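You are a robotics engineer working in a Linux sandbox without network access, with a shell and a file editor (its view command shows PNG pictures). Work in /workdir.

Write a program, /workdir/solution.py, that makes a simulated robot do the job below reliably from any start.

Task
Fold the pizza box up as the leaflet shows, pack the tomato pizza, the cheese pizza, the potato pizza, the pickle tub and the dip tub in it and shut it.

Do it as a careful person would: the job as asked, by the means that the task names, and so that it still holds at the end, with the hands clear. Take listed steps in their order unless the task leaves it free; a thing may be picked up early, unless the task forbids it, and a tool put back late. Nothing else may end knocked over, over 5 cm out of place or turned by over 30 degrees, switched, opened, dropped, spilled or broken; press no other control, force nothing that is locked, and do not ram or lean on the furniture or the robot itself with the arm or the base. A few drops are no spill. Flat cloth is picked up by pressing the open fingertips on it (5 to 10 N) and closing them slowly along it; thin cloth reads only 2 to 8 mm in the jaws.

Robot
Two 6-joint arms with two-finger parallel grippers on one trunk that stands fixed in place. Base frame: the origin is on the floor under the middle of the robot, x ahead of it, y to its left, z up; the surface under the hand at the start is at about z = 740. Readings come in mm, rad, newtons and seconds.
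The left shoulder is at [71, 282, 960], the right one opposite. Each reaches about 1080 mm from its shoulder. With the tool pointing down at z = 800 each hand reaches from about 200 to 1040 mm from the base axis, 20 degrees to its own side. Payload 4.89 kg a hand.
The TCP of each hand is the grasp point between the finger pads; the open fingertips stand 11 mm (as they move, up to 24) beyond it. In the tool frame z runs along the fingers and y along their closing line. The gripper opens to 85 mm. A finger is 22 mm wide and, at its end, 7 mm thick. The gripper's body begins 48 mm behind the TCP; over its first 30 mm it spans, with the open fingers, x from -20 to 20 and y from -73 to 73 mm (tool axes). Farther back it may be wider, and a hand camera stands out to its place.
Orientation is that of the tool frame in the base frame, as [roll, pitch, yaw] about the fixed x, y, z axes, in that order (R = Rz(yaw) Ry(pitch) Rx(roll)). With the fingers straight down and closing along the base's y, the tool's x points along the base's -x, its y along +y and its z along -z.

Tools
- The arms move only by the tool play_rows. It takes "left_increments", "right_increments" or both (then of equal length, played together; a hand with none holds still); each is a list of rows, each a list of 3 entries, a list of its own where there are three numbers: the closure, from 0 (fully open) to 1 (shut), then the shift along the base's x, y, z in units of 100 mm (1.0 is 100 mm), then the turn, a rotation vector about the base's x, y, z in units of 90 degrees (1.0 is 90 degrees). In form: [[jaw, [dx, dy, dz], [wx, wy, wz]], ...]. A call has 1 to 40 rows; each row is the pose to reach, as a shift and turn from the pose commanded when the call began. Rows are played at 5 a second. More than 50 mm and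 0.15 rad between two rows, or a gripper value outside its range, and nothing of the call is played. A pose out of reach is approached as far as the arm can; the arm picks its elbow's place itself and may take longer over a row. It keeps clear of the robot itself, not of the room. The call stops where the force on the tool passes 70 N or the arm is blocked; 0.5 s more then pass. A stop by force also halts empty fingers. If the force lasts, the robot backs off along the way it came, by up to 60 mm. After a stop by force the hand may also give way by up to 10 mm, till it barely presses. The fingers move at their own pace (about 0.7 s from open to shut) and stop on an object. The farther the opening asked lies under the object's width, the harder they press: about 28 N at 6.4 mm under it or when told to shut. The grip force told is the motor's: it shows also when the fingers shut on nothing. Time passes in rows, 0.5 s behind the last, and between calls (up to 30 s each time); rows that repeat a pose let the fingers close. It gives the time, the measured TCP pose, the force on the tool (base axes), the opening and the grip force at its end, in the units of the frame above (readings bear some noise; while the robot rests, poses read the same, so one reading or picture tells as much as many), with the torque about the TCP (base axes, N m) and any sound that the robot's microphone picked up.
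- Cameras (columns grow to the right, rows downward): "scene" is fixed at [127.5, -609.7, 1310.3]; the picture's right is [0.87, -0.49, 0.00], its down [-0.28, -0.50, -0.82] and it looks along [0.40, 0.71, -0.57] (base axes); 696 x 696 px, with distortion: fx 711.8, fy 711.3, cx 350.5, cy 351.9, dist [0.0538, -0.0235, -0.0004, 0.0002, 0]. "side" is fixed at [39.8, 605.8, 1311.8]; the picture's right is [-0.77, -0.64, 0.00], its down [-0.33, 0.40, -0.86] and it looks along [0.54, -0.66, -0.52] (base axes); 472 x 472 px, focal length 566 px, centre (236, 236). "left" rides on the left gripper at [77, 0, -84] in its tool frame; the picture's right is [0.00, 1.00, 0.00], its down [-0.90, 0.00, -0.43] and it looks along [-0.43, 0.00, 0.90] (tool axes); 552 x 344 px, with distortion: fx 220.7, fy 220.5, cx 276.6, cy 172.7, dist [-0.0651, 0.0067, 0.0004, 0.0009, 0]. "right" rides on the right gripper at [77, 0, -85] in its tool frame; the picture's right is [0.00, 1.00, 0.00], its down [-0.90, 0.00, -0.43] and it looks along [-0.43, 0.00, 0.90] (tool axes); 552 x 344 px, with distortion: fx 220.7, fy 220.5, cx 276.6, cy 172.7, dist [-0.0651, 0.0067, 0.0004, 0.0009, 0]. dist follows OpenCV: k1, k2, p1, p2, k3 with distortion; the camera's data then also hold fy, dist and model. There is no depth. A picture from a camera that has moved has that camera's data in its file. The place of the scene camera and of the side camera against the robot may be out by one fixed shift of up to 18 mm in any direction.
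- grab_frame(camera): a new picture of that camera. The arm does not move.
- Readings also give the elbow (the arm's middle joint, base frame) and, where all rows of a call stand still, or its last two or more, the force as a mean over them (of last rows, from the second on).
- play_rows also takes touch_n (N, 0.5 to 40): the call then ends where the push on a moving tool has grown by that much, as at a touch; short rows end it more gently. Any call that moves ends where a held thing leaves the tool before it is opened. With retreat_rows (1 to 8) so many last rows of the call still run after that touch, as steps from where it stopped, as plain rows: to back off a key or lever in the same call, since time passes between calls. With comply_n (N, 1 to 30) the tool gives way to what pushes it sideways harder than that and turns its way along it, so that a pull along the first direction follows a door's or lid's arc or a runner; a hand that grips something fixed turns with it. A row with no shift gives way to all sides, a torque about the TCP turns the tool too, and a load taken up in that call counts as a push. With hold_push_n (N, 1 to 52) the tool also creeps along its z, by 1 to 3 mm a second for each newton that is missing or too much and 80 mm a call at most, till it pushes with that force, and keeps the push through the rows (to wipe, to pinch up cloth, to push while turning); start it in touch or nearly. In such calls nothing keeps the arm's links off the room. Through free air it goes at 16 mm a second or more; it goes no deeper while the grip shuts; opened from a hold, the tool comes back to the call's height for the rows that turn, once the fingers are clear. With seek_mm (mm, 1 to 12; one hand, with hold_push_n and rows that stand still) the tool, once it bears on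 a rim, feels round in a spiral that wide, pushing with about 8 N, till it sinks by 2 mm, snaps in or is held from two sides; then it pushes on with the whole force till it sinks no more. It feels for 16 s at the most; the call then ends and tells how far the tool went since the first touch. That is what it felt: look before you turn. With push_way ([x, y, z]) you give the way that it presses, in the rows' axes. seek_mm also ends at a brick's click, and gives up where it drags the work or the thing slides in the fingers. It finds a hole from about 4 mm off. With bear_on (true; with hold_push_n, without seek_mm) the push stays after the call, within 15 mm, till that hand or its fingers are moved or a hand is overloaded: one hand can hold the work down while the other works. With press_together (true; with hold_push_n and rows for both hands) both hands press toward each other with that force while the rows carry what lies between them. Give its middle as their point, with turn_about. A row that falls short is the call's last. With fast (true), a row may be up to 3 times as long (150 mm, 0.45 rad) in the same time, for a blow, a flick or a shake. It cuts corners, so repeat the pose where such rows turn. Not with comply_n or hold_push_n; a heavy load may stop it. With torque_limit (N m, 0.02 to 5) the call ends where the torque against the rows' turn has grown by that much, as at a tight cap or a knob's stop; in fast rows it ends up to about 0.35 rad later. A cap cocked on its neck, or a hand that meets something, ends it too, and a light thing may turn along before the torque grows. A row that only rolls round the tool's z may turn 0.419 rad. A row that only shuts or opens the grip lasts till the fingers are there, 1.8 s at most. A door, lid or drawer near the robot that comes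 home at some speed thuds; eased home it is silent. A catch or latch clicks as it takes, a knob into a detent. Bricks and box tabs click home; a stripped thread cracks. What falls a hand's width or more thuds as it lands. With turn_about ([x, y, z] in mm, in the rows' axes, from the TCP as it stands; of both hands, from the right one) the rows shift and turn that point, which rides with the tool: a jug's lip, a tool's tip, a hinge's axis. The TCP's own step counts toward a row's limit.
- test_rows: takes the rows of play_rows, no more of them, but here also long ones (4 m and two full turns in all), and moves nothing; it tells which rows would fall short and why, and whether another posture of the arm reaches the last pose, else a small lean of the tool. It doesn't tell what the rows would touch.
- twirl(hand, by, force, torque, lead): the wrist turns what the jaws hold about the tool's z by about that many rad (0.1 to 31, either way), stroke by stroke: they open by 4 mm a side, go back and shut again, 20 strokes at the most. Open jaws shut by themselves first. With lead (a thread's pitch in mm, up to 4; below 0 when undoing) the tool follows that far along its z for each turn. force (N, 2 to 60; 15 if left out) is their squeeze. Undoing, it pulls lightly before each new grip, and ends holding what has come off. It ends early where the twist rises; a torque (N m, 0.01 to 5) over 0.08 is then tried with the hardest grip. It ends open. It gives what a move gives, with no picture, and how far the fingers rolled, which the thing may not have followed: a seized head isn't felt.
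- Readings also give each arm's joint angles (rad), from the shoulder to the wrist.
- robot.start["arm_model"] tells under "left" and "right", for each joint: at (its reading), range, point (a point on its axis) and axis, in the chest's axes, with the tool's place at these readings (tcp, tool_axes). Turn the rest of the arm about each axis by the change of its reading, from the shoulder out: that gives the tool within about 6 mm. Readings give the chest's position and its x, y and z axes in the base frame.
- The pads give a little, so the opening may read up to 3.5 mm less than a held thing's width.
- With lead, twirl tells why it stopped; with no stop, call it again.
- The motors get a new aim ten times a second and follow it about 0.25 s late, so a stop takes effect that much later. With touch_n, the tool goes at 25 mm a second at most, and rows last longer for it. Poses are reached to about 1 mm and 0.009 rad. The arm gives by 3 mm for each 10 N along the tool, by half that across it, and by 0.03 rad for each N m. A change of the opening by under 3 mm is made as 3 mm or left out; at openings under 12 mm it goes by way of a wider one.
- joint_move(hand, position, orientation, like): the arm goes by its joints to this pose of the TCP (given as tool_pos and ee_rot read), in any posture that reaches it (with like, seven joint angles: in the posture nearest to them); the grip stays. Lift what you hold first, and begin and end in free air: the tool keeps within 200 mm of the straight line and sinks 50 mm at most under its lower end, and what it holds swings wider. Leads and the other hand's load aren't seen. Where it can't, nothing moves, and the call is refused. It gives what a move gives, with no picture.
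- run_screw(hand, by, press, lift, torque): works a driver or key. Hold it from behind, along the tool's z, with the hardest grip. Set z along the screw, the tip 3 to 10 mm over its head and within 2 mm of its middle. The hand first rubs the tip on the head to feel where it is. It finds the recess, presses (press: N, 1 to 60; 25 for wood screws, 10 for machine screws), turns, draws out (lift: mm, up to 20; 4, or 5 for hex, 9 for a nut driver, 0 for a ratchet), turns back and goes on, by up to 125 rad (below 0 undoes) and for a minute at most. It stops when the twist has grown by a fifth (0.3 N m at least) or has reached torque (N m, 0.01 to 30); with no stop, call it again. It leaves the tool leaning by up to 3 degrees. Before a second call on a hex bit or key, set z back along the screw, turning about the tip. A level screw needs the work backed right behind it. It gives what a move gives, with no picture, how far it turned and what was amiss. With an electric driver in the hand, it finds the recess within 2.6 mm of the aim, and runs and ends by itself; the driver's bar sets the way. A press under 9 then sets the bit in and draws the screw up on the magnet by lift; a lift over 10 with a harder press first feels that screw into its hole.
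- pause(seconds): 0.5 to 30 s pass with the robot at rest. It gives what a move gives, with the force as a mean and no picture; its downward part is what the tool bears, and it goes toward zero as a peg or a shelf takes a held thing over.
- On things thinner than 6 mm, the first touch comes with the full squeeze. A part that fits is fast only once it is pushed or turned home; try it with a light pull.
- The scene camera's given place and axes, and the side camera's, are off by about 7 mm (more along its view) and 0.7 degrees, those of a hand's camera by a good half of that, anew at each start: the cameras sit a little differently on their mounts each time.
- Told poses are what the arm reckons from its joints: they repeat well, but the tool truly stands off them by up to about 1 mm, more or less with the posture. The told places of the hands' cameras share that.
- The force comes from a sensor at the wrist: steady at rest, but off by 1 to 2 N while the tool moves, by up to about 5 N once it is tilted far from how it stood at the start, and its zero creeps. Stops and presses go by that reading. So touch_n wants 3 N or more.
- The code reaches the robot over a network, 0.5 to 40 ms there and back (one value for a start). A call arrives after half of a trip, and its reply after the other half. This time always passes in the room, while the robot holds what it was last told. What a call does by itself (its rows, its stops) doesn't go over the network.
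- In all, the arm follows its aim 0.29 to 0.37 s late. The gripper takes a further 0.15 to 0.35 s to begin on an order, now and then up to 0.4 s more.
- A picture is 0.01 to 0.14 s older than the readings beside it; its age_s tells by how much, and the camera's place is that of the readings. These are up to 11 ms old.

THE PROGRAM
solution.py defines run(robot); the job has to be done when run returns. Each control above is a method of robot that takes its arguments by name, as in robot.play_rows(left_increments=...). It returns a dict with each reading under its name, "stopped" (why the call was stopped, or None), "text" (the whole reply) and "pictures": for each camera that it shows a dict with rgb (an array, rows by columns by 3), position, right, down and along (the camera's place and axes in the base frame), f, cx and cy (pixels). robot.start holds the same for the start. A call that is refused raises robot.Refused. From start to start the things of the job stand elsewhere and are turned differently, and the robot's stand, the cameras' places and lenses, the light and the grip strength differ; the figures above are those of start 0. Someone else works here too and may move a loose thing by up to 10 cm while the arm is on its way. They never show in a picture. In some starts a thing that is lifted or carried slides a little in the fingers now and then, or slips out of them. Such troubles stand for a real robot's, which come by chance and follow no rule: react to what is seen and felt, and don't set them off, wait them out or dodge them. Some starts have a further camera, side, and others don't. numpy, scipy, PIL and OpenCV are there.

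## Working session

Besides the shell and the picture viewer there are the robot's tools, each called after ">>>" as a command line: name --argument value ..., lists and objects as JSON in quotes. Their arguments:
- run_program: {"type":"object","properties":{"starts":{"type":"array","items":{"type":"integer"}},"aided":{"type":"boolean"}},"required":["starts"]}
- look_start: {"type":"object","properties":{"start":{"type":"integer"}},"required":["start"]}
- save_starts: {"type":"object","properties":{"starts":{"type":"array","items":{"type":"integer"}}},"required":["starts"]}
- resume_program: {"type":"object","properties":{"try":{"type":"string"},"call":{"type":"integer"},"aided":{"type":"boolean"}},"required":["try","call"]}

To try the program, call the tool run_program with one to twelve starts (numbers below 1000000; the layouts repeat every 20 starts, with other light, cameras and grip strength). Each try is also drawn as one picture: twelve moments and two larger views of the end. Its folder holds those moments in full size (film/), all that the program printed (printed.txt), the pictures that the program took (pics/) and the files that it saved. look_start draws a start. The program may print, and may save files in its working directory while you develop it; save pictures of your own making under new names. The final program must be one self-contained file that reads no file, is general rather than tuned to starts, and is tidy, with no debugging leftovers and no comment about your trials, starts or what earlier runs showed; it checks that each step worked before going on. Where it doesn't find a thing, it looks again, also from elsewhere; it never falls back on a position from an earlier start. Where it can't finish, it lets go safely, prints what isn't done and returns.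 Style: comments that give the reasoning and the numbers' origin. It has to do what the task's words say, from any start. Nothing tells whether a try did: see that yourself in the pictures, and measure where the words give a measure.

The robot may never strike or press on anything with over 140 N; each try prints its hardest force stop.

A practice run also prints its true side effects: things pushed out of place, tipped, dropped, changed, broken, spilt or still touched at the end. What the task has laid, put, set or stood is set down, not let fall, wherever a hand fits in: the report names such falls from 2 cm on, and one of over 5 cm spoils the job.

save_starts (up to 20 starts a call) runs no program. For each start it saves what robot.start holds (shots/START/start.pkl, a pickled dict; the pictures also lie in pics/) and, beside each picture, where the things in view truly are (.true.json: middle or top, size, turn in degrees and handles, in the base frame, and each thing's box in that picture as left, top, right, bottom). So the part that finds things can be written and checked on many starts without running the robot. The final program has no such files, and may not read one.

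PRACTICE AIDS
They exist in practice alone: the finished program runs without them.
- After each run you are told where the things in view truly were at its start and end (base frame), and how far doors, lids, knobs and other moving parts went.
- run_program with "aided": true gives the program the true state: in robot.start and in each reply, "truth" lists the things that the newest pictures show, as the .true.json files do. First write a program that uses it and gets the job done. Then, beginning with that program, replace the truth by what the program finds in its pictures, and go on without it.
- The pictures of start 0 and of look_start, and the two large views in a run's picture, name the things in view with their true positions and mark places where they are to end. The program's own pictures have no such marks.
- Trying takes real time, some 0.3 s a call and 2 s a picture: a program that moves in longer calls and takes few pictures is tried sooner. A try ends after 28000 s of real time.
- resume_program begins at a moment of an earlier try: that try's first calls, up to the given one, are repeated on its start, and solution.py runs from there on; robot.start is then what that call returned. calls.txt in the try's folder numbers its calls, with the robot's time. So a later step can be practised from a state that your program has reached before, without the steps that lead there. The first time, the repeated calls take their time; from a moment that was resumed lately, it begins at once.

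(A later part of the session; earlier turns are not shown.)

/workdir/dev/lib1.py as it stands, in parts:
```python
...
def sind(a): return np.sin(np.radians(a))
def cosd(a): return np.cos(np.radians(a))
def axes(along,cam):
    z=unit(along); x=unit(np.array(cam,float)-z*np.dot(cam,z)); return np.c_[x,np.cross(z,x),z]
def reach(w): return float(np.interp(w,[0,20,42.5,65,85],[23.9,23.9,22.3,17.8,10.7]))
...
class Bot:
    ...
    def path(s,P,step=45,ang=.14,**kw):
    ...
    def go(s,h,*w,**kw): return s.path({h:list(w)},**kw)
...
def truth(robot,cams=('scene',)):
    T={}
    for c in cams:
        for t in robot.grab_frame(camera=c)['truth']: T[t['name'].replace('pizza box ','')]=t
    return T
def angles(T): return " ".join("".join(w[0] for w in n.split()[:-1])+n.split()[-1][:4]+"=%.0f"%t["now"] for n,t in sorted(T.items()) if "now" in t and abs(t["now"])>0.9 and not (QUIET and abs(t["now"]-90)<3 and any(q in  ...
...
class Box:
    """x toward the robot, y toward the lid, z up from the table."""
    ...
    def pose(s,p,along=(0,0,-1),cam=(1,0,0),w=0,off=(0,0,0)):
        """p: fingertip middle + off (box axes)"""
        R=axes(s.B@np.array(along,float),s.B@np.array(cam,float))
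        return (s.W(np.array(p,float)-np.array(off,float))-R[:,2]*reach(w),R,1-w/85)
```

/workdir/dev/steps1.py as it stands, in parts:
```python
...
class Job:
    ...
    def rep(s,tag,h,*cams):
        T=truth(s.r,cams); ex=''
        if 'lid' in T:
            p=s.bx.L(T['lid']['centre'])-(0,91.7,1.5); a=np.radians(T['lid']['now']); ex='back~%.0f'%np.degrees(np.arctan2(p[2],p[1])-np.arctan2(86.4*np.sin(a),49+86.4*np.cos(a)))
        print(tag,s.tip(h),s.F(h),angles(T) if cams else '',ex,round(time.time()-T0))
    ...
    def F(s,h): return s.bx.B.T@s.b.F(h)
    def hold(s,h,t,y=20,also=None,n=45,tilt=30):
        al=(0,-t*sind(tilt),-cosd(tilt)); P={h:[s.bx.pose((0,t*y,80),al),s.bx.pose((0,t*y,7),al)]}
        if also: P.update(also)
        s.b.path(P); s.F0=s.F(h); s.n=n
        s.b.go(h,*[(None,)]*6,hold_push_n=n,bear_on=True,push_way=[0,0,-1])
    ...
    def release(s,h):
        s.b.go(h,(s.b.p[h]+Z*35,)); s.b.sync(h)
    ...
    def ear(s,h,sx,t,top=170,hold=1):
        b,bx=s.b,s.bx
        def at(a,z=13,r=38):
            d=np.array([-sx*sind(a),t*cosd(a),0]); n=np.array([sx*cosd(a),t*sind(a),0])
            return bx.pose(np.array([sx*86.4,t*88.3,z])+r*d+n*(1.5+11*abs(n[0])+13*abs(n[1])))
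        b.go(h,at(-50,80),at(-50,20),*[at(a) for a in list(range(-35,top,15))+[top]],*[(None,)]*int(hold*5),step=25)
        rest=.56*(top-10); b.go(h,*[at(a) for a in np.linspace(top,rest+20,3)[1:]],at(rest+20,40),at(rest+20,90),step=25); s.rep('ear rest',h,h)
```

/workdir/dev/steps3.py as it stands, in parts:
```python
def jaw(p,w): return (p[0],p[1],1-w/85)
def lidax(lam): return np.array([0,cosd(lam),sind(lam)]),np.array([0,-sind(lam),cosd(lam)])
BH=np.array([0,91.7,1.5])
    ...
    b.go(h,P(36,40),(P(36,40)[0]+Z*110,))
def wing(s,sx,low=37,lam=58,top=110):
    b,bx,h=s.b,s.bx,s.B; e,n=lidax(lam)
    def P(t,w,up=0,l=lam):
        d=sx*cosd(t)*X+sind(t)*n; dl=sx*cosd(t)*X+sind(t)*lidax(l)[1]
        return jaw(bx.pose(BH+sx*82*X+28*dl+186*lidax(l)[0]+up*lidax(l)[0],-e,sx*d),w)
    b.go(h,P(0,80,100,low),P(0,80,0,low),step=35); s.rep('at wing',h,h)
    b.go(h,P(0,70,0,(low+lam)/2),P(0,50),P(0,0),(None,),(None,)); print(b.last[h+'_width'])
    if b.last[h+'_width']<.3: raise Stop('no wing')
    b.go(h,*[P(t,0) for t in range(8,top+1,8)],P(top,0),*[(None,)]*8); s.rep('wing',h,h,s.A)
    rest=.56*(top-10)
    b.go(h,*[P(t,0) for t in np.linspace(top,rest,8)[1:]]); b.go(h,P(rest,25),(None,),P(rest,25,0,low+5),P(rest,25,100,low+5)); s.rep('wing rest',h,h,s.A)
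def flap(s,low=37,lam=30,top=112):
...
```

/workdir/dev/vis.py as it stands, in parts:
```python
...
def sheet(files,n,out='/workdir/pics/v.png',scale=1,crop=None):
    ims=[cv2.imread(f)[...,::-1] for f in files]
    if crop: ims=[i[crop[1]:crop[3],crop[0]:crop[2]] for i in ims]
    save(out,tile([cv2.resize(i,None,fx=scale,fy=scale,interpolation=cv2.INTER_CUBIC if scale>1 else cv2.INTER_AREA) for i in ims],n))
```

```bash
cd /workdir; sed -n '95,130p' runs/031_start6/calls.txt | cut -c1-90 | awk 'NR>14 && NR<26'
cat > dev/steps4.py <<'E'
def pliers(s,sx,low=30,lam=55,hold=1.5):
    b,bx,h=s.b,s.bx,s.B
    def P(f,w,x1=-25,l=lam,tl=lam,deep=194):
        """f: closing line's angle from the lid's plane; x1: where the rear finger's edge bears"""
        e,n=lidax(l); et,nt=lidax(tl); c=sx*cosd(f)*X+sind(f)*nt; d=sx*sind(f)*X-cosd(f)*nt
        return jaw(bx.pose(BH+sx*(82+x1)*X+deep*e-1.5*n+c*w/2+11*d,-et,sx*d,w),w)
    def A(wg,r=31,lead=0):
        E=lambda wg: np.array([r*cosd(wg)+1.5*sind(wg)+25,r*sind(wg)-1.5*cosd(wg)+1.5])
        v=E(wg); p=P(np.degrees(np.arctan2(v[1],v[0])),np.hypot(*v)); return jaw(p,np.hypot(*E(wg+lead)))
    b.go(h,P(30,70,-5,low,45,290),P(30,70,-5,low-5,45),step=35); s.rep('at',h,h)
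    b.go(h,P(30,68,-25,low,45),P(30,64,-25,(low+lam)/2,50),P(31,58),step=20); s.rep('up',h,h,s.A)
    b.go(h,*[A(a,lead=6) for a in range(56,145,8)]); s.rep('arc',h,h,s.A)
    b.go(h,P(90,20,-28),jaw(P(90,6,-28),0),(None,),(None,)); print(b.last[h+'_width']); s.r.pause(seconds=hold); s.rep('shut',h,s.A)
    b.go(h,P(90,40,-25),P(75,55),P(55,60),P(45,66),P(45,70,-15,low,45),P(45,70,-5,low,45,290),step=25); s.rep('rest',h,h,s.A)
E
cat dev/lib1.py dev/steps1.py dev/steps2.py dev/steps3.py dev/steps4.py > solution.py; cat >> solution.py <<'E'
def run(robot):
    j=s=Job(robot,{'pizza box':{'centre':[506.5,22],'yaw':-169.4}}); b,bx=j.b,j.bx; b.j[j.A]=1
    pliers(j,-1); pliers(j,1,hold=3)
E
```

```text
109 179.1 s grab_frame
110 179.1 s grab_frame
111 181.7 s play_rows
112 181.7 s grab_frame
113 184.6 s play_rows
114 189.7 s play_rows
115 189.7 s grab_frame
116 189.7 s grab_frame
117 191.7 s play_rows
118 194.2 s play_rows
119 194.2 s grab_frame
```

>>> resume_program --try "031_start6" --call 111 --aided true

```text
start 6: the program ran to its end; ended at 216 s after 28 calls; force stops 0; side effects: pz box front is still touched; pz box inner is still touched; picture: runs/033_start6/film.png
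truly, at the start (base frame, mm): pizza box middle [509.0, 21.0, 741.0], turned -170.0 degrees; tomato pizza middle [765.0, 108.0, 750.0], turned 124.0 degrees; pizza box inside top [510.0, 20.0, 743.0], turned -170.0 degrees; cheese pizza middle [728.0, -128.0, 750.0], turned 83.0 degrees; potato pizza middle [749.0, -263.0, 750.0], turned 123.0 degrees; pickle tub middle [718.0, -27.0, 750.0], turned 129.0 degrees; dip tub middle [611.0, -397.0, 750.0], turned 17.0 degrees; pizza box lid flap middle [566.0, -308.0, 741.0], turned to 0.0 degrees (shut 90.0, open 0.0); pizza box front wall middle [490.0, 136.0, 741.0], turned to -0.0 degrees (shut 90.0, open 0.0); pizza box left front ear middle [599.0, 156.0, 741.0], turned to -0.0 degrees (shut 90.0, open 0.0); small croquette middle [520.0, -515.0, 759.0], turned -90.0 degrees; pizza box wall top middle [485.0, 164.0, 741.0], turned to -0.0 degrees (shut 90.0, open 0.0); pizza box inner wall middle [480.0, 191.0, 741.0], turned to 0.0 degrees (shut 90.0, open 0.0); pizza box left side middle [619.0, 40.0, 741.0], turned to 0.0 degrees (shut 90.0, open 0.0); pizza box lid middle [548.0, -203.0, 741.0], turned to 0.0 degrees (shut 90.0, open 0.0); chicken bite middle [442.0, -510.0, 758.0], turned -90.0 degrees
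truly, at the end (base frame, mm): pizza box middle [507.0, 22.0, 742.0], turned -169.0 degrees; tomato pizza middle [765.0, 108.0, 750.0], turned 124.0 degrees; pizza box inside top [507.0, 20.0, 744.0], turned -169.0 degrees; cheese pizza middle [728.0, -128.0, 750.0], turned 83.0 degrees; potato pizza middle [749.0, -263.0, 750.0], turned 123.0 degrees; pickle tub middle [718.0, -27.0, 750.0], turned 129.0 degrees; dip tub middle [611.0, -397.0, 750.0], turned 17.0 degrees; pizza box wall top middle [491.0, 109.0, 791.0], turned to 90.2 degrees (shut 90.0, open 0.0); pizza box inner wall middle [491.0, 106.0, 767.0], turned to 90.4 degrees (shut 90.0, open 0.0); pizza box front wall middle [490.0, 112.0, 767.0], turned to 89.5 degrees (shut 90.0, open 0.0); pizza box right front ear middle [434.0, 98.0, 767.0], turned to 89.6 degrees (shut 90.0, open 0.0); pizza box left side middle [592.0, 38.0, 766.0], turned to 90.2 degrees (shut 90.0, open 0.0); pizza box right side middle [422.0, 5.0, 768.0], turned to 90.4 degrees (shut 90.0, open 0.0); pizza box lid flap middle [563.0, -260.0, 885.0], turned to 1.3 degrees (shut 90.0, open 0.0); pizza box right lid wing middle [455.0, -187.0, 837.0], turned to 58.3 degrees (shut 90.0, open 0.0); pizza box left back ear middle [582.0, -54.0, 766.0], turned to 87.8 degrees (shut 90.0, open 0.0)
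truly, parts that move: pizza box lid flap turns from 90 (shut) to 0 (open) degrees: 0 at the start, -6.5 to 1.4 on the way, 1.3 at the end; pizza box front wall turns from 90 (shut) to 0 (open) degrees: -0 at the start, -0 to 89.5 on the way, 89.5 at the end; pizza box left front ear turns from 90 (shut) to 0 (open) degrees: -0 at the start, -0 to 89.6 on the way, 89.6 at the end; pizza box wall top turns from 90 (shut) to 0 (open) degrees: -0 at the start, -0 to 90.2 on the way, 90.2 at the end; pizza box inner wall turns from 90 (shut) to 0 (open) degrees: 0 at the start, 0 to 90.4 on the way, 90.4 at the end; pizza box left side turns from 90 (shut) to 0 (open) degrees: 0 at the start, 0 to 90.3 on the way, 90.2 at the end; pizza box lid turns from 90 (shut) to 0 (open) degrees: 0 at the start, 0 to 6.3 on the way, 6.3 at the end; pizza box right front ear turns from 90 (shut) to 0 (open) degrees: 89.6 at the start, 89.6 to 89.6 on the way, 89.6 at the end
at [-112.6  263.8   87.8] [-0.9  1.3 -0.3] lflap=-1 box [506.0, 22.0, 742.0]-169.0  61
up [-87.5 200.2 162.4] [-1.   1.5 -1. ] lid=6 box [506.0, 22.0, 742.0]-170.0 back~53 68
arc [-68.2 196.7 164.8] [-1.4  0.7 -0.2] llwing=-2 lid=6 lflap=1 box [506.0, 22.0, 742.0]-169.0 back~51 76
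2.7
shut [-65.1 203.  160.9] [-1.4  1.3 -0.8] llwing=-2 lid=2 box [506.0, 22.0, 742.0]-169.0 back~54 84
rest [-109.2  333.1  157. ] [-1.1  0.5 -1.1] llwing=-2 lflap=1 box [507.0, 22.0, 742.0]-169.0  96
at [113.4 263.3  87.8] [-1.2  2.1 -0.8] lid=3 lflap=1 rlwing=56 box [506.0, 22.0, 742.0]-169.0 back~32 108
up [ 87.7 200.5 162.7] [-0.6  1.6 -1.3] lid=6 lflap=1 rlwing=56 box [506.0, 22.0, 742.0]-169.0 back~52 116
arc [ 69.  197.2 165.5] [2.2 1.8 0.1] lid=6 lflap=1 rlwing=89 box [514.0, 23.0, 743.0]-165.0 back~52 126
0.0
shut [ 65.6 202.1 161.5] [2.3 1.5 1.5] lid=6 lflap=1 rlwing=87 box [515.0, 24.0, 743.0]-164.0 back~48 141
rest [110.  331.6 156.4] [-1.1  0.8 -1.3] lflap=1 rlwing=58 box [507.0, 22.0, 742.0]-169.0  155
```

```bash
cd /workdir
python3 - <<'E'
import re
s=open('dev/steps3.py').read()
s=s.replace("def wing(s,sx,low=37,lam=58,top=110):","def wing(s,sx,low=37,lam=58,top=124):").replace("28*dl+186*","30*dl+188*").replace("P(top,0),*[(None,)]*8); s.rep('wing'","P(top,0),*[(None,)]*20); s.rep('wing'").replace("""    rest=.56*(top-10)
    b.go(h,*[P(t,0) for t in np.linspace(top,rest,8)[1:]]); b.go(h,P(rest,25),(None,),P(rest,25,0,low+5),P(rest,25,100,low+5))""","""    rest=.6*(top-10)
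    b.go(h,*[P(t,0) for t in np.linspace(top,rest,8)[1:]]); b.go(h,P(rest,25),(None,),P(rest,25,0,low+5),P(rest,25,70,low+5))""")
open('dev/steps3.py','w').write(s)
E
cat > dev/steps4.py <<'E'
def pliers(s,sx,low=31,lam=55,hold=1.5,a=22):
    b,bx,h=s.b,s.bx,s.B
    def P(f,w,x1=-a,l=lam,tl=lam,deep=192):
        """f: closing line's angle from the lid's plane; x1: where the rear finger's edge bears"""
        e,n=lidax(l); et,nt=lidax(tl); c=sx*cosd(f)*X+sind(f)*nt; d=sx*sind(f)*X-cosd(f)*nt
        return jaw(bx.pose(BH+sx*(82+x1)*X+deep*e-1.5*n+c*w/2+11*d,-et,sx*d,w),w)
    def A(wg,r=33,lead=0):
        E=lambda wg: np.array([r*cosd(wg)+1.5*sind(wg)+a,r*sind(wg)-1.5*cosd(wg)+1.5])
        v=E(wg); give=np.interp(wg,[68,95,110,140],[0,17,19,8])
        p=P(np.degrees(np.arctan2(v[1],v[0])),np.hypot(*v),-a-give); return jaw(p,np.hypot(*E(wg+lead)))
    b.go(h,P(35,66,0,low+5,45,265),P(35,66,0,low-3,45,250),P(35,66,-5,low-3,45),step=35)
    b.go(h,P(35,64,-a,low,45),P(36,60,-a,(low+lam)/2,50),P(38,54),step=20); s.rep('up',h,h)
    for K in ((68,76,84,92),(100,108,116),(124,132,140)):
        b.go(h,*[A(w,lead=5) for w in K]); s.rep('arc %d'%K[-1],h,h,s.A)
    b.go(h,P(90,18,-a-8),jaw(P(90,6,-a-8),0),(None,),(None,)); print(b.last[h+'_width']); s.r.pause(seconds=hold); s.rep('shut',h,s.A)
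    b.go(h,P(90,40,-25),P(75,55),P(55,60),P(45,66),P(45,70,-15,low,45),P(45,70,-5,low,45,290),step=25); s.rep('rest',h,h,s.A)
E
cat dev/lib1.py dev/steps1.py dev/steps2.py dev/steps3.py dev/steps4.py > solution.py; cat >> solution.py <<'E'
def run(robot):
    j=s=Job(robot,{'pizza box':{'centre':[506.5,22],'yaw':-169.4}}); b,bx=j.b,j.bx; b.j[j.A]=1
    wing(j,1); pliers(j,1); wing(j,-1); pliers(j,-1,hold=3); flap(j)
E
```

```text
(no output)
```

>>> resume_program --try "030_start6" --call 98 --aided true

```text
start 6: the program ran to its end; ended at 253 s after 67 calls; force stops 0; side effects: pz box front is still touched; pz box inner is still touched; picture: runs/034_start6/film.png
truly, at the start (base frame, mm): pizza box middle [509.0, 21.0, 741.0], turned -170.0 degrees; tomato pizza middle [765.0, 108.0, 750.0], turned 124.0 degrees; pizza box inside top [510.0, 20.0, 743.0], turned -170.0 degrees; cheese pizza middle [728.0, -128.0, 750.0], turned 83.0 degrees; potato pizza middle [749.0, -263.0, 750.0], turned 123.0 degrees; pickle tub middle [718.0, -27.0, 750.0], turned 129.0 degrees; dip tub middle [611.0, -397.0, 750.0], turned 17.0 degrees; pizza box lid flap middle [566.0, -308.0, 741.0], turned to 0.0 degrees (shut 90.0, open 0.0); pizza box front wall middle [490.0, 136.0, 741.0], turned to -0.0 degrees (shut 90.0, open 0.0); pizza box left front ear middle [599.0, 156.0, 741.0], turned to -0.0 degrees (shut 90.0, open 0.0); small croquette middle [520.0, -515.0, 759.0], turned -90.0 degrees; pizza box wall top middle [485.0, 164.0, 741.0], turned to -0.0 degrees (shut 90.0, open 0.0); pizza box inner wall middle [480.0, 191.0, 741.0], turned to 0.0 degrees (shut 90.0, open 0.0); pizza box left side middle [619.0, 40.0, 741.0],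 turned to 0.0 degrees (shut 90.0, open 0.0); pizza box lid middle [548.0, -203.0, 741.0], turned to 0.0 degrees (shut 90.0, open 0.0); chicken bite middle [442.0, -510.0, 758.0], turned -90.0 degrees
truly, at the end (base frame, mm): pizza box middle [506.0, 22.0, 742.0], turned -169.0 degrees; tomato pizza middle [765.0, 108.0, 750.0], turned 124.0 degrees; pizza box inside top [507.0, 20.0, 744.0], turned -169.0 degrees; cheese pizza middle [728.0, -128.0, 750.0], turned 83.0 degrees; potato pizza middle [749.0, -263.0, 750.0], turned 123.0 degrees; pickle tub middle [718.0, -27.0, 750.0], turned 129.0 degrees; dip tub middle [611.0, -397.0, 750.0], turned 17.0 degrees; pizza box wall top middle [490.0, 109.0, 791.0], turned to 90.2 degrees (shut 90.0, open 0.0); pizza box inner wall middle [490.0, 106.0, 767.0], turned to 90.3 degrees (shut 90.0, open 0.0); pizza box front wall middle [489.0, 112.0, 767.0], turned to 89.5 degrees (shut 90.0, open 0.0); pizza box left front ear middle [546.0, 119.0, 767.0], turned to 89.6 degrees (shut 90.0, open 0.0); pizza box right front ear middle [434.0, 98.0, 766.0], turned to 89.6 degrees (shut 90.0, open 0.0); pizza box lid flap middle [556.0, -243.0, 892.0], turned to 57.0 degrees (shut 90.0, open 0.0); pizza box left side middle [591.0, 38.0, 767.0], turned to 90.2 degrees (shut 90.0, open 0.0); pizza box right side middle [421.0, 6.0, 766.0], turned to 90.4 degrees (shut 90.0, open 0.0); pizza box lid middle [543.0, -177.0, 821.0], turned to 3.3 degrees (shut 90.0, open 0.0)
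truly, parts that move: pizza box lid flap turns from 90 (shut) to 0 (open) degrees: 0 at the start, -26 to 110.8 on the way, 57 at the end; pizza box front wall turns from 90 (shut) to 0 (open) degrees: -0 at the start, -0 to 89.5 on the way, 89.5 at the end; pizza box left front ear turns from 90 (shut) to 0 (open) degrees: -0 at the start, -0 to 89.6 on the way, 89.6 at the end; pizza box wall top turns from 90 (shut) to 0 (open) degrees: -0 at the start, -0 to 90.2 on the way, 90.2 at the end; pizza box inner wall turns from 90 (shut) to 0 (open) degrees: 0 at the start, 0 to 90.4 on the way, 90.3 at the end; pizza box left side turns from 90 (shut) to 0 (open) degrees: 0 at the start, 0 to 90.3 on the way, 90.2 at the end; pizza box lid turns from 90 (shut) to 0 (open) degrees: 0 at the start, 0 to 6.5 on the way, 3.3 at the end; pizza box right front ear turns from 90 (shut) to 0 (open) degrees: 89.6 at the start, 89.6 to 89.6 on the way, 89.6 at the end
at wing [112.1 247.9 124.7] [-1.2  1.  -0.5] lid=3 lflap=1 box [506.0, 22.0, 742.0]-169.0 back~33 10
3.1
wing [ 65.2 171.2 174.1] [ 1.1  1.8 -0.3] lid=3 lflap=-20 rlwing=123 box [506.0, 22.0, 742.0]-170.0 back~55 44
wing rest [ 93.  265.5 194.1] [-1.   0.6 -1. ] lid=3 lflap=-8 rlwing=69 box [506.0, 22.0, 742.0]-169.0 back~31 60
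up [ 88.5 197.3 162.8] [-1.1  0.8 -1.2] lid=6 lflap=-7 rlwing=69 box [507.0, 22.0, 742.0]-169.0 back~53 79
arc 92 [ 65.8 194.3 164.4] [2.7 2.3 0.1] lid=6 lflap=-7 rlwing=91 box [511.0, 23.0, 742.0]-167.0 back~54 86
arc 116 [ 59.  192.7 165. ] [ 2.7  1.3 -0.5] lid=6 lflap=-7 rlwing=98 box [515.0, 24.0, 743.0]-164.0 back~54 92
arc 140 [ 62.  192.9 165.1] [ 0.9  0.6 -0.4] lid=6 lflap=-7 rlwing=107 box [514.0, 24.0, 743.0]-164.0 back~53 98
7.0
shut [ 63.7 200.9 160. ] [ 0.2  0.5 -0.2] lid=6 lflap=-7 rlwing=121 box [514.0, 24.0, 743.0]-164.0 back~52 107
rest [109.6 329.6 161.6] [-1.4  0.3 -0.7] lflap=-7 rlwing=71 box [507.0, 22.0, 742.0]-169.0  122
at wing [-112.2  248.3  123.7] [-1.4  1.3  0.1] lflap=-7 box [507.0, 22.0, 742.0]-169.0  131
3.1
wing [-65.6 171.9 174.3] [-3.1  3.2  0.5] llwing=123 lid=2 lflap=-26 box [506.0, 22.0, 742.0]-170.0 back~57 167
wing rest [-93.4 265.1 195.2] [-0.3 -0.  -0.9] llwing=68 lid=3 lflap=-12 box [507.0, 22.0, 742.0]-169.0 back~31 183
up [-89.  196.9 162.1] [-2.5  1.4 -1.1] llwing=68 lid=5 lflap=-11 box [503.0, 21.0, 742.0]-172.0 back~53 205
arc 92 [-65.7 194.7 164. ] [-4.6  1.5 -0.4] llwing=77 lid=6 lflap=-10 box [499.0, 21.0, 743.0]-174.0 back~53 213
arc 116 [-59.5 192.7 165. ] [-3.5  1.6 -1.4] llwing=100 lid=6 lflap=-9 box [498.0, 21.0, 743.0]-174.0 back~53 221
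arc 140 [-62.1 193.  164.9] [-2.6  1.4 -0.5] llwing=113 lid=6 lflap=-9 box [499.0, 21.0, 743.0]-174.0 back~52 228
8.2
shut [-64.  201.3 159.5] [-2.8  0.3 -1. ] llwing=142 lid=6 lflap=-9 box [500.0, 21.0, 743.0]-173.0 back~51 245
rest [-109.5  329.7  161.3] [-1.2  0.9 -1.3] llwing=82 lflap=-9 box [507.0, 22.0, 743.0]-169.0  261
at flap [  0.  290.9 154.8] [-0.6  1.3 -0.1] llwing=82 lid=3 lflap=-9 box [507.0, 22.0, 742.0]-169.0 back~34 269
3.1
flap [ -0.3 269.3 123.9] [1.5 1.  2.1] llwing=82 lid=4 lflap=111 rlwing=70 box [506.0, 22.0, 742.0]-169.0 back~27 294
flap rest [  0.1 263.4 215.3] [0.4 0.  0.2] lid=3 lflap=57 box [506.0, 22.0, 742.0]-169.0 back~34 311
```

```bash
cd /workdir; ls runs/034_start6/pics/*.png | xargs -n1 basename | tr '\n' ' '; python3 -c "
import sys,glob; sys.path.insert(0,'dev')
from vis import *
f=sorted(glob.glob('runs/034_start6/pics/*.png'))
r=[x for x in f if 'right' in x]; l=[x for x in f if 'left' in x]
print(len(r),len(l))
sheet(r[3:7]+l[2:6],2)
"
```

```text
128_right.png 132_right.png 133_left.png 136_right.png 137_left.png 141_right.png 143_right.png 144_left.png 146_right.png 147_left.png 149_right.png 150_left.png 153_left.png 156_right.png 157_left.png 159_right.png 163_right.png 164_left.png 167_right.png 168_left.png 172_right.png 174_right.png 175_left.png 177_right.png 178_left.png 180_right.png 181_left.png 184_left.png 187_right.png 188_left.png 190_right.png 193_right.png 194_left.png 198_right.png 199_left.png 200_scene.png 19 16
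```

View /workdir/pics/v.png

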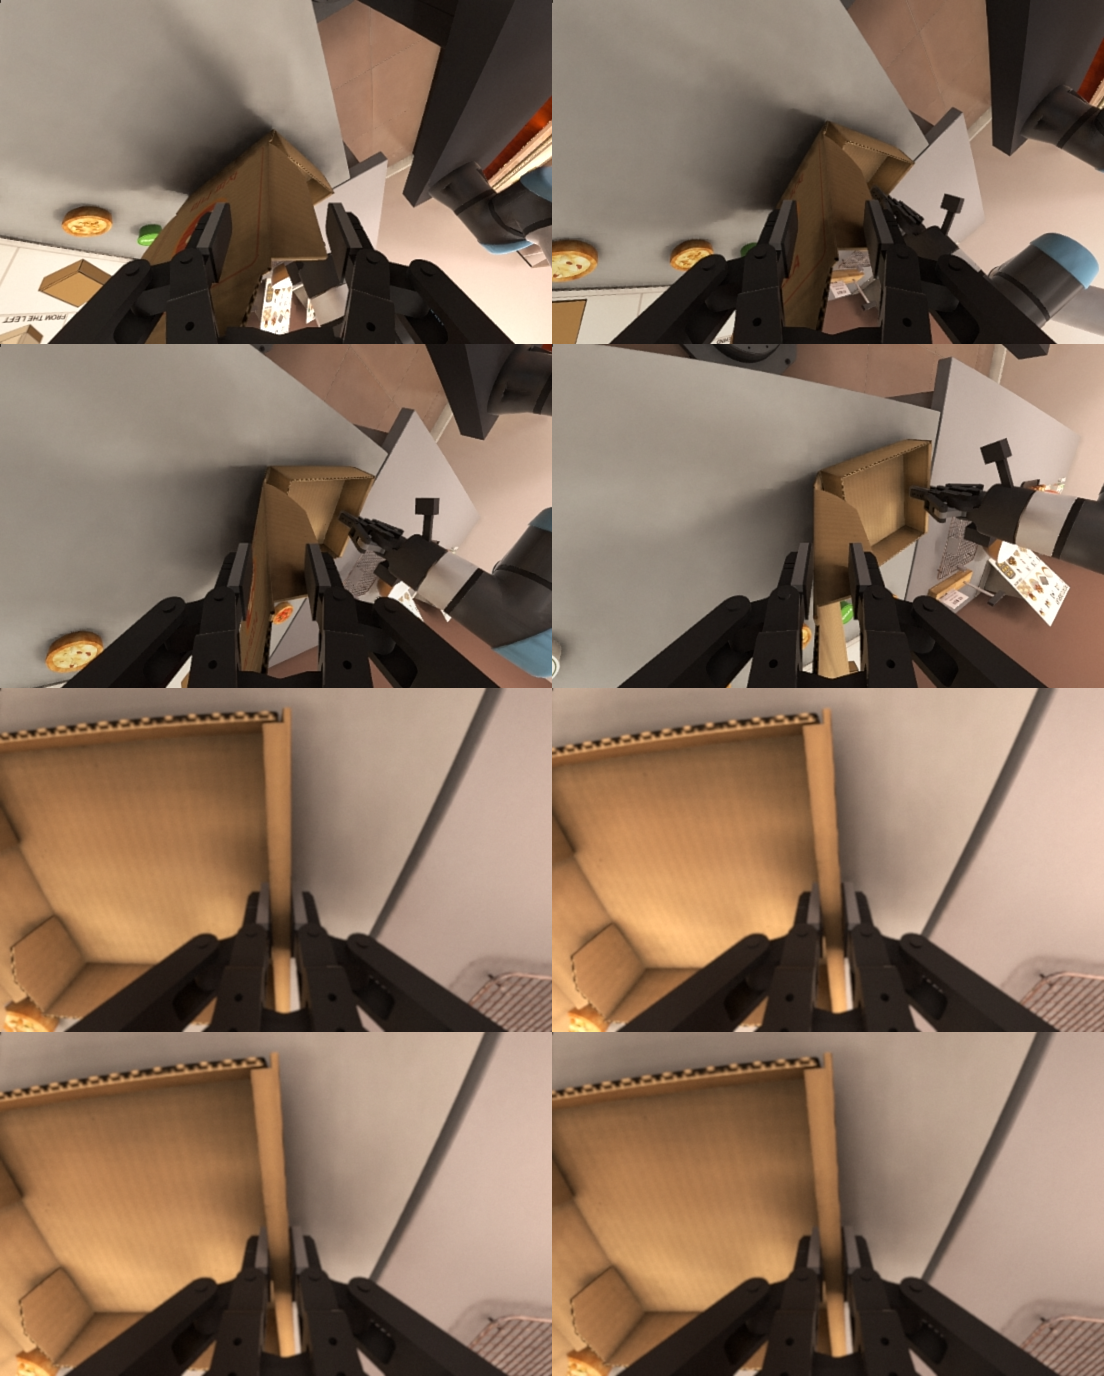

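```bash
cd /workdir
sed -i 's/top=124):/top=114):/' dev/steps3.py
sed -i 's/\[0,17,19,8\]/[0,3,3,2]/; s/for K in ((68,76,84,92)/for K in ((62,70,78,86,93)/' dev/steps4.py
cat dev/lib1.py dev/steps1.py dev/steps2.py dev/steps3.py dev/steps4.py > solution.py; cat >> solution.py <<'E'
def run(robot):
    j=s=Job(robot,{'pizza box':{'centre':[506.5,22],'yaw':-169.4}}); b,bx=j.b,j.bx; b.j[j.A]=1
    b.go(j.A,jaw(bx.pose((0,-88.2,20)),45),(None,),(None,),jaw(bx.pose((0,-88.2,80)),45))
    j.hold(j.A,-1,y=-10,tilt=10)
    wing(j,1); pliers(j,1); wing(j,-1); pliers(j,-1,hold=3); flap(j)
E
```

```text
(no output)
```

>>> resume_program --try "030_start6" --call 98 --aided true

```text
start 6: the program ran to its end; ended at 261 s after 70 calls; force stops 0; side effects: pz box is still touched; picture: runs/035_start6/film.png
truly, at the start (base frame, mm): pizza box middle [509.0, 21.0, 741.0], turned -170.0 degrees; tomato pizza middle [765.0, 108.0, 750.0], turned 124.0 degrees; pizza box inside top [510.0, 20.0, 743.0], turned -170.0 degrees; cheese pizza middle [728.0, -128.0, 750.0], turned 83.0 degrees; potato pizza middle [749.0, -263.0, 750.0], turned 123.0 degrees; pickle tub middle [718.0, -27.0, 750.0], turned 129.0 degrees; dip tub middle [611.0, -397.0, 750.0], turned 17.0 degrees; pizza box lid flap middle [566.0, -308.0, 741.0], turned to 0.0 degrees (shut 90.0, open 0.0); pizza box front wall middle [490.0, 136.0, 741.0], turned to -0.0 degrees (shut 90.0, open 0.0); pizza box left front ear middle [599.0, 156.0, 741.0], turned to -0.0 degrees (shut 90.0, open 0.0); small croquette middle [520.0, -515.0, 759.0], turned -90.0 degrees; pizza box wall top middle [485.0, 164.0, 741.0], turned to -0.0 degrees (shut 90.0, open 0.0); pizza box inner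 wall middle [480.0, 191.0, 741.0], turned to 0.0 degrees (shut 90.0, open 0.0); pizza box left side middle [619.0, 40.0, 741.0], turned to 0.0 degrees (shut 90.0, open 0.0); pizza box lid middle [548.0, -203.0, 741.0], turned to 0.0 degrees (shut 90.0, open 0.0); chicken bite middle [442.0, -510.0, 758.0], turned -90.0 degrees
truly, at the end (base frame, mm): pizza box middle [508.0, 19.0, 741.0], turned -172.0 degrees; tomato pizza middle [765.0, 108.0, 750.0], turned 124.0 degrees; pizza box inside top [508.0, 17.0, 743.0], turned -172.0 degrees; cheese pizza middle [728.0, -128.0, 750.0], turned 83.0 degrees; potato pizza middle [749.0, -263.0, 750.0], turned 123.0 degrees; pickle tub middle [718.0, -27.0, 750.0], turned 129.0 degrees; dip tub middle [611.0, -397.0, 750.0], turned 17.0 degrees; pizza box lid flap middle [546.0, -248.0, 893.0], turned to 54.8 degrees (shut 90.0, open 0.0); pizza box left side middle [593.0, 31.0, 766.0], turned to 90.2 degrees (shut 90.0, open 0.0); pizza box right side middle [422.0, 7.0, 766.0], turned to 90.4 degrees (shut 90.0, open 0.0); pizza box inner wall middle [495.0, 103.0, 766.0], turned to 89.9 degrees (shut 90.0, open 0.0); pizza box wall top middle [495.0, 106.0, 791.0], turned to 89.2 degrees (shut 90.0, open 0.0); pizza box front wall middle [494.0, 110.0, 766.0], turned to 89.4 degrees (shut 90.0, open 0.0); pizza box left back ear middle [579.0, -61.0, 766.0], turned to 87.7 degrees (shut 90.0, open 0.0); pizza box right back ear middle [462.0, -77.0, 766.0], turned to 89.2 degrees (shut 90.0, open 0.0); pizza box back wall middle [524.0, -92.0, 755.0], turned to 33.8 degrees (shut 90.0, open 0.0)
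truly, parts that move: pizza box lid flap turns from 90 (shut) to 0 (open) degrees: 0 at the start, -17.8 to 110.2 on the way, 54.8 at the end; pizza box front wall turns from 90 (shut) to 0 (open) degrees: -0 at the start, -0 to 89.5 on the way, 89.4 at the end; pizza box left front ear turns from 90 (shut) to 0 (open) degrees: -0 at the start, -0 to 89.6 on the way, 89.6 at the end; pizza box wall top turns from 90 (shut) to 0 (open) degrees: -0 at the start, -0 to 90.2 on the way, 89.2 at the end; pizza box inner wall turns from 90 (shut) to 0 (open) degrees: 0 at the start, 0 to 90.4 on the way, 89.9 at the end; pizza box left side turns from 90 (shut) to 0 (open) degrees: 0 at the start, 0 to 90.3 on the way, 90.2 at the end; pizza box lid turns from 90 (shut) to 0 (open) degrees: 0 at the start, 0 to 7.8 on the way, 7.8 at the end; pizza box right front ear turns from 90 (shut) to 0 (open) degrees: 89.6 at the start, 89.6 to 89.6 on the way, 89.6 at the end
at wing [111.6 248.1 124. ] [-0.9  1.8  0. ] bwall=33 box [507.0, 22.0, 741.0]-169.0  24
3.1
wing [ 68.6 168.8 175. ] [-2.9  1.4 -0.5] bwall=56 lflap=-6 rlwing=113 box [507.0, 21.0, 741.0]-169.0  55
wing rest [ 95.3 266.3 193.5] [-0.7  1.1 -0.8] bwall=31 box [507.0, 21.0, 741.0]-169.0  71
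up [ 87.5 197.1 162. ] [-0.6  1.  -0.8] bwall=53 rlwing=63 box [508.0, 21.0, 741.0]-169.0  92
arc 93 [ 77.9 194.  163.7] [ 2.2  0.9 -1.9] bwall=53 lflap=1 rlwing=93 box [508.0, 21.0, 741.0]-169.0  101
arc 116 [ 73.8 193.6 165. ] [ 5.7  1.1 -0.7] bwall=52 rlwing=116 box [509.0, 21.0, 741.0]-169.0  107
arc 140 [ 68.5 193.5 164.9] [ 2.8  1.6 -0.6] bwall=52 lflap=-1 rlwing=139 box [509.0, 20.0, 741.0]-169.0  113
6.6
shut [ 62.7 201.4 159.6] [ 2.7  1.4 -0.3] bwall=52 rlwing=172 box [509.0, 20.0, 741.0]-168.0  123
rest [109.2 329.7 161.3] [-0.9  0.8 -0.6] bwall=33 box [509.0, 20.0, 741.0]-169.0  136
at wing [-112.9  248.2  123.7] [-0.8  0.9  0. ] bwall=33 box [509.0, 20.0, 741.0]-169.0  143
3.1
wing [-72.  169.2 175.4] [-7.4  1.7 -0.8] bwall=59 llwing=114 lflap=-18 box [508.0, 19.0, 741.0]-170.0  175
wing rest [-96.2 266.2 193.6] [-1.8  0.6 -0.6] bwall=34 box [508.0, 19.0, 741.0]-169.0  195
up [-88.9 196.3 162.4] [-0.4  0.5 -1.3] bwall=54 llwing=62 lflap=-6 box [509.0, 19.0, 741.0]-169.0  214
arc 93 [-79.4 193.8 164.9] [-8.1  0.8 -1.2] bwall=54 llwing=96 lflap=-7 box [508.0, 19.0, 741.0]-170.0  222
arc 116 [-75.2 193.  165.9] [-10.3   1.9   0.2] bwall=54 llwing=119 lflap=-8 box [507.0, 18.0, 741.0]-170.0  228
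arc 140 [-70.5 192.8 166.2] [-10.3   1.6   0. ] bwall=52 llwing=138 lflap=-6 box [507.0, 18.0, 741.0]-171.0  233
5.9
shut [-65.8 202.1 161. ] [-12.1   3.6   2.1] bwall=56 llwing=172 lflap=-7 box [506.0, 17.0, 741.0]-172.0  250
rest [-109.4  328.9  162. ] [-1.5  0.6 -0.6] bwall=34 box [507.0, 18.0, 741.0]-172.0  262
at flap [ -0.5 290.7 155.2] [-0.6  1.6 -0.7] bwall=34 lflap=-6 box [507.0, 18.0, 741.0]-172.0  268
3.1
flap [ -1.3 271.8 126.4] [-2.3  9.5  7.6] llwing=100 lid=8 lflap=110 box [507.0, 19.0, 741.0]-172.0 back~25 290
flap rest [ -0.  262.2 215. ] [ 0.4  0.4 -0.7] bwall=34 lflap=55 box [508.0, 19.0, 741.0]-172.0  306
```

```bash
cd /workdir
cat >> dev/steps4.py <<'E'
SLOT={'tomato pizza':(0,48,0),'cheese pizza':(-43,3,90),'potato pizza':(43,3,90),'pickle tub':(-34,-51,0),'dip tub':(33,-51,0)}
def park(s,h):
    sg=1 if h=='left' else -1; p=s.b.p[h]
    return [(np.array([p[0],p[1],max(p[2],1000)]),),(np.array([520,sg*380,1020.]),axes(-Z,-X),0)]
def pack(s,name,c):
    b,bx=s.b,s.bx; d=58 if 'pizza' in name else 44; x,y,f=SLOT[name]
    h='left' if c[1]>bx.c[1]-60 else 'right'; o='right' if h=='left' else 'left'
    cam=(1,0,0) if f else (0,-1,0); grip=9 if d>50 else 12
    R=axes(-Z,-X); G=lambda z,w=85: (np.array([c[0],c[1],740+z+reach(d)]),R,1-w/85)
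    b.path({h:[(b.p[h]*[1,1,0]+Z*max(1000,b.p[h][2]),),G(240),G(120)],o:park(s,o)}); s.rep('over',h,h)
    b.go(h,G(grip),step=30); b.go(h,G(grip,d-3),(None,),(None,)); print(name,b.last[h+'_width'],b.last[h+'_grip_force']); F0=b.F(h)
    P=lambda z,w=d-3: jaw(bx.pose((x,y,z),cam=cam,w=d),w)
    b.go(h,G(220,d-3),P(220),P(70)); s.rep('above',h,h); print(b.F(h)-F0)
    b.go(h,P(grip+10),step=25); b.go(h,P(grip+2.5),step=3); s.rep('down',h)
    b.go(h,P(grip+2.5,d+6),(None,),(None,),P(90,d+6),step=25); s.rep('left it',h,h)
def swinglid(s,top=72):
    b,bx,A,h=s.b,s.bx,s.A,s.B
    def P(lam,back=0):
        lean=np.interp(lam,[36,70,125,160],[35,20,20,10]); u,n=lidax(90-lean)
        be=min(lam,90); H=BH+49*lidax(be)[0]; e,m=lidax(lam)
        edge=H+172.8*e-1.5*m-30*u if lam+lean<90 else H+143*e-1.5*m
        return bx.pose(edge-11*n+back*Y,-u,(0,1,0))
    C=lambda z,w: jaw(bx.pose((0,-88.2,z)),w)
    b.path({A:[C(130,30),C(80,30)],h:[(b.p[h]*[1,1,0]+Z*1020,),bx.pose((0,340,260)),(P(33,30)[0]+Z*40,P(33)[1])]})
    b.path({A:[C(30,30),C(30,0),(None,),(None,)],h:[P(33,25)]},step=20); print(b.last[A+'_width'])
    b.go(h,*[P(a) for a in range(33,91,8)],P(90),step=30); s.rep('90',h,A)
    b.go(h,*[P(a) for a in (96,102,108,114,120)]); s.rep('120',h,A,h)
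    b.go(A,C(30,30),(None,),(None,),C(62,30),jaw(bx.pose((0,-190,75)),0),step=20); s.rep('unclamped',h,A,h)
    b.go(h,*[P(a) for a in (126,132,138,144)]); s.rep('144',h,A,h)
    b.go(h,*[P(a) for a in np.linspace(144,90+top,4)[1:]],*[(None,)]*10); s.rep('top',h,A,h)
    b.go(h,*[P(a) for a in range(150,109,-8)],P(110,60)); s.rep('rest',h,A,h,'side')
E
cat dev/lib1.py dev/steps1.py dev/steps2.py dev/steps3.py dev/steps4.py > solution.py; cat >> solution.py <<'E'
def run(robot):
    j=s=Job(robot,{'pizza box':{'centre':[508,19],'yaw':-172}}); b,bx=j.b,j.bx
    j.release(j.A); T=truth(robot,('scene',)); print(angles(T))
    j.bx=Box(T['pizza box']['centre'],T['pizza box']['yaw'])
    for n,c in zip(SLOT,((765,108),(728,-128),(749,-263),(718,-27),(611,-397))): pack(j,n,c)
    swinglid(j)
E
grep play_rows runs/035_start6/calls.txt | tail -1
```

```text
165 260.6 s play_rows
```

>>> resume_program --try "035_start6" --call 165 --aided true

```text
start 6: the program crashed; ended at 349 s after 53 calls; force stops 0; side effects: none; picture: runs/036_start6/film.png
truly, at the start (base frame, mm): pizza box middle [509.0, 21.0, 741.0], turned -170.0 degrees; tomato pizza middle [765.0, 108.0, 750.0], turned 124.0 degrees; pizza box inside top [510.0, 20.0, 743.0], turned -170.0 degrees; cheese pizza middle [728.0, -128.0, 750.0], turned 83.0 degrees; potato pizza middle [749.0, -263.0, 750.0], turned 123.0 degrees; pickle tub middle [718.0, -27.0, 750.0], turned 129.0 degrees; dip tub middle [611.0, -397.0, 750.0], turned 17.0 degrees; pizza box lid flap middle [566.0, -308.0, 741.0], turned to 0.0 degrees (shut 90.0, open 0.0); pizza box front wall middle [490.0, 136.0, 741.0], turned to -0.0 degrees (shut 90.0, open 0.0); pizza box left front ear middle [599.0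, 156.0, 741.0], turned to -0.0 degrees (shut 90.0, open 0.0); small croquette middle [520.0, -515.0, 759.0], turned -90.0 degrees; pizza box wall top middle [485.0, 164.0, 741.0], turned to -0.0 degrees (shut 90.0, open 0.0); pizza box inner wall middle [480.0, 191.0, 741.0], turned to 0.0 degrees (shut 90.0, open 0.0); pizza box left side middle [619.0, 40.0, 741.0], turned to 0.0 degrees (shut 90.0, open 0.0); pizza box lid middle [548.0, -203.0, 741.0], turned to 0.0 degrees (shut 90.0, open 0.0); chicken bite middle [442.0, -510.0, 758.0], turned -90.0 degrees
truly, at the end (base frame, mm): pizza box middle [507.0, 20.0, 741.0], turned -172.0 degrees; tomato pizza middle [514.0, -27.0, 753.0], turned 42.0 degrees; pizza box inside top [507.0, 18.0, 743.0], turned -172.0 degrees; cheese pizza middle [549.0, 23.0, 753.0], turned 91.0 degrees; potato pizza middle [749.0, -263.0, 750.0], turned 123.0 degrees; pickle tub middle [534.0, 75.0, 753.0], turned 48.0 degrees; dip tub middle [467.0, 66.0, 753.0], turned -65.0 degrees; pizza box wall top middle [494.0, 108.0, 791.0], turned to 89.2 degrees (shut 90.0, open 0.0); pizza box front wall middle [494.0, 111.0, 766.0], turned to 89.4 degrees (shut 90.0, open 0.0); pizza box inner wall middle [495.0, 104.0, 766.0], turned to 89.9 degrees (shut 90.0, open 0.0); pizza box left side middle [592.0, 33.0, 766.0], turned to 90.2 degrees (shut 90.0, open 0.0); pizza box right side middle [422.0, 8.0, 766.0], turned to 90.4 degrees (shut 90.0, open 0.0); pizza box right back ear middle [462.0, -76.0, 766.0], turned to 89.2 degrees (shut 90.0, open 0.0); pizza box left back ear middle [578.0, -60.0, 766.0], turned to 87.7 degrees (shut 90.0, open 0.0); pizza box back wall middle [523.0, -91.0, 755.0], turned to 33.5 degrees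 (shut 90.0, open 0.0); pizza box right lid wing middle [456.0, -183.0, 838.0], turned to 97.2 degrees (shut 90.0, open 0.0)
truly, parts that move: pizza box lid flap turns from 90 (shut) to 0 (open) degrees: 0 at the start, -17.8 to 110.2 on the way, 54.8 at the end; pizza box front wall turns from 90 (shut) to 0 (open) degrees: -0 at the start, -0 to 89.5 on the way, 89.4 at the end; pizza box left front ear turns from 90 (shut) to 0 (open) degrees: -0 at the start, -0 to -0 on the way, -0 at the end; pizza box wall top turns from 90 (shut) to 0 (open) degrees: -0 at the start, -0 to 90.2 on the way, 89.2 at the end; pizza box inner wall turns from 90 (shut) to 0 (open) degrees: 0 at the start, 0 to 90.4 on the way, 89.9 at the end; pizza box left side turns from 90 (shut) to 0 (open) degrees: 0 at the start, 0 to 90.3 on the way, 90.2 at the end; pizza box lid turns from 90 (shut) to 0 (open) degrees: 0 at the start, 0 to 7.8 on the way, 3.2 at the end; pizza box right front ear turns from 90 (shut) to 0 (open) degrees: 89.6 at the start, 89.6 to 89.6 on the way, 89.6 at the end
: the held thing left the tool; the commanded pose is now the measured one
potato pizza 65.1 0.0
above [43.3  3.3 69.6] [-0.1 -0.6  0.2] bwall=34 rlwing=97 box [507.0, 20.0, 741.0]-172.0  358
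[-0.4  0.3 -0.4]
down [43.   2.8 10.8] [-0.5 -0.   0.6]   361
left it [43.2  3.1 91.1] [-0.5  0.9 -0.7] bwall=34 rlwing=97 box [507.0, 20.0, 741.0]-172.0  364
over [-201.7   76.1  130.5] [-0.8  0.5  0.1] bwall=34 llwing=100 lid=3 lflap=55 rlwing=97 box [507.0, 20.0, 741.0]-172.0 back~33 370
pickle tub 43.7 19.2
above [-33.7 -51.5  69.3] [-0.7  0.7  0.3] bwall=34 lflap=55 box [507.0, 20.0, 741.0]-172.0  381
[ 0.1 -0.5  0. ]
down [-33.9 -50.5  15.2] [-0.8  0.6  2.7]   385
left it [-33.7 -50.7  91.3] [-1.6  0.   0.1] bwall=34 lflap=55 box [507.0, 20.0, 741.0]-172.0  389
over [-44.6 427.7 131.2] [-0.  -0.2  0.1] llwing=100 lid=3 lflap=55 rlwing=97 box [507.0, 20.0, 741.0]-172.0 back~33 395
dip tub 43.7 18.4
above [ 33.5 -51.   69.9] [-0.2  0.   0.9] bwall=34 rlwing=97 box [507.0, 20.0, 741.0]-172.0  410
[ 0.1 -0.1 -0.1]
down [ 33.3 -51.1  14.8] [0.5 0.4 2.1]   416
left it [ 33.4 -51.2  91.4] [-0.  -0.2 -0.2] bwall=34 rlwing=97 box [507.0, 20.0, 741.0]-172.0  422
TXT ['left hand out of reach, approached as far as the arm can: row 6 (row 6: the arm would meet the other arm; short by 12.0 mm and 0.0 rad)', 'right hand out of reach, approached as far as the arm can: row 6 (row 6: the arm would meet the other arm; short by 9.0 mm and 0.0 rad)']
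Traceback (most recent call last):
  File "solution.py", line 290, in run
    swinglid(j)
    ~~~~~~~~^^^
  File "solution.py", line 277, in swinglid
    b.path({A:[C(130,30),C(80,30)],h:[(b.p[h]*[1,1,0]+Z*1020,),bx.pose((0,340,260)),(P(33,30)[0]+Z*40,P(33)[1])]})
    ~~~~~~^^^^^^^^^^^^^^^^^^^^^^^^^^^^^^^^^^^^^^^^^^^^^^^^^^^^^^^^^^^^^^^^^^^^^^^^^^^^^^^^^^^^^^^^^^^^^^^^^^^^^^^^
  File "solution.py", line 41, in path
    if any('out of reach' in l for l in ex): raise Stop(ex)
                                             ^^^^^^^^^^^^^^
<run_path>.Stop: ['left hand out of reach, approached as far as the arm can: row 6 (row 6: the arm would meet the other arm; short by 12.0 mm and 0.0 rad)', 'right hand out of reach, approached as far as the arm can: row 6 (row 6: the arm would meet the other arm; short by 9.0 mm and 0.0 rad)']
```

```bash
cd /workdir; head -22 runs/036_start6/printed.txt | cut -c1-200; tail -3 runs/036_start6/calls.txt; python3 -c "
import sys,glob; sys.path.insert(0,'dev')
from vis import *
f=sorted(glob.glob('runs/036_start6/pics/*.png'))[-15:]
print([x[-14:] for x in f])
sheet([f[0],f[3],f[6],f[7],f[13],f[14]],2)
"
```

```text
SHORT left [ -1.4   2.9 -19.3]
lflap=55 box [507.0, 20.0, 741.0]-172.0
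over [-267.6  -50.7  128.9] [-0.6  1.2  0.1] lid=3 lflap=55 rlwing=97 box [507.0, 20.0, 741.0]-172.0 back~33 290
STOP stopped in row 3 (left hand): the held thing left the tool; the commanded pose is now the measured one
tomato pizza 55.8 0.3
above [ 0.4 48.  70.2] [-0.9  0.9  0.4] bwall=34 lid=3 box [507.0, 20.0, 741.0]-172.0 back~33 305
[0.7 0.1 0.4]
down [ 0.4 48.3 10.8] [-0.5  0.9  0.6]   311
left it [ 0.2 48.6 91.8] [-0.4  1.2 -0.3] bwall=34 lid=3 box [507.0, 20.0, 741.0]-172.0 back~33 316
over [-198.8  177.5  128.4] [0.4 0.4 0. ] bwall=34 llwing=100 lid=3 lflap=55 rlwing=97 box [507.0, 20.0, 741.0]-172.0 back~33 322
STOP stopped in row 3 (right hand): the held thing left the tool; the commanded pose is now the measured one
cheese pizza 55.8 0.3
above [-43.    2.9  69.7] [-0.7  0.9 -0.3] bwall=34 llwing=100 box [507.0, 20.0, 741.0]-172.0  335
[-0.7 -0.4 -0.3]
down [-43.2   3.   11.1] [-1.   0.6  0.5]   339
left it [-42.9   2.9  91.3] [0.2 0.4 0. ] bwall=34 box [507.0, 20.0, 741.0]-172.0  342
over [-200.4  313.9  128.3] [-0.4 -0.1 -0.1] bwall=34 llwing=100 lid=3 lflap=55 rlwing=97 box [507.0, 20.0, 741.0]-172.0 back~33 347
STOP stopped in row 3 (right hand): the held thing left the tool; the commanded pose is now the measured one
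potato pizza 65.1 0.0
above [43.3  3.3 69.6] [-0.1 -0.6  0.2] bwall=34 rlwing=97 box [507.0, 20.0, 741.0]-172.0  358
[-0.4  0.3 -0.4]
down [43.   2.8 10.8] [-0.5 -0.   0.6]   361
216 346.8 s play_rows
217 346.8 s grab_frame
218 348.6 s play_rows
['s/206_left.png', 's/210_left.png', 's/215_left.png', '/217_right.png', '/222_right.png', '/226_right.png', '/228_right.png', '/233_right.png', '/237_right.png', 's/239_left.png', 's/244_left.png', 's/248_left.png', '/250_right.png', '/254_right.png', '/259_right.png']
```

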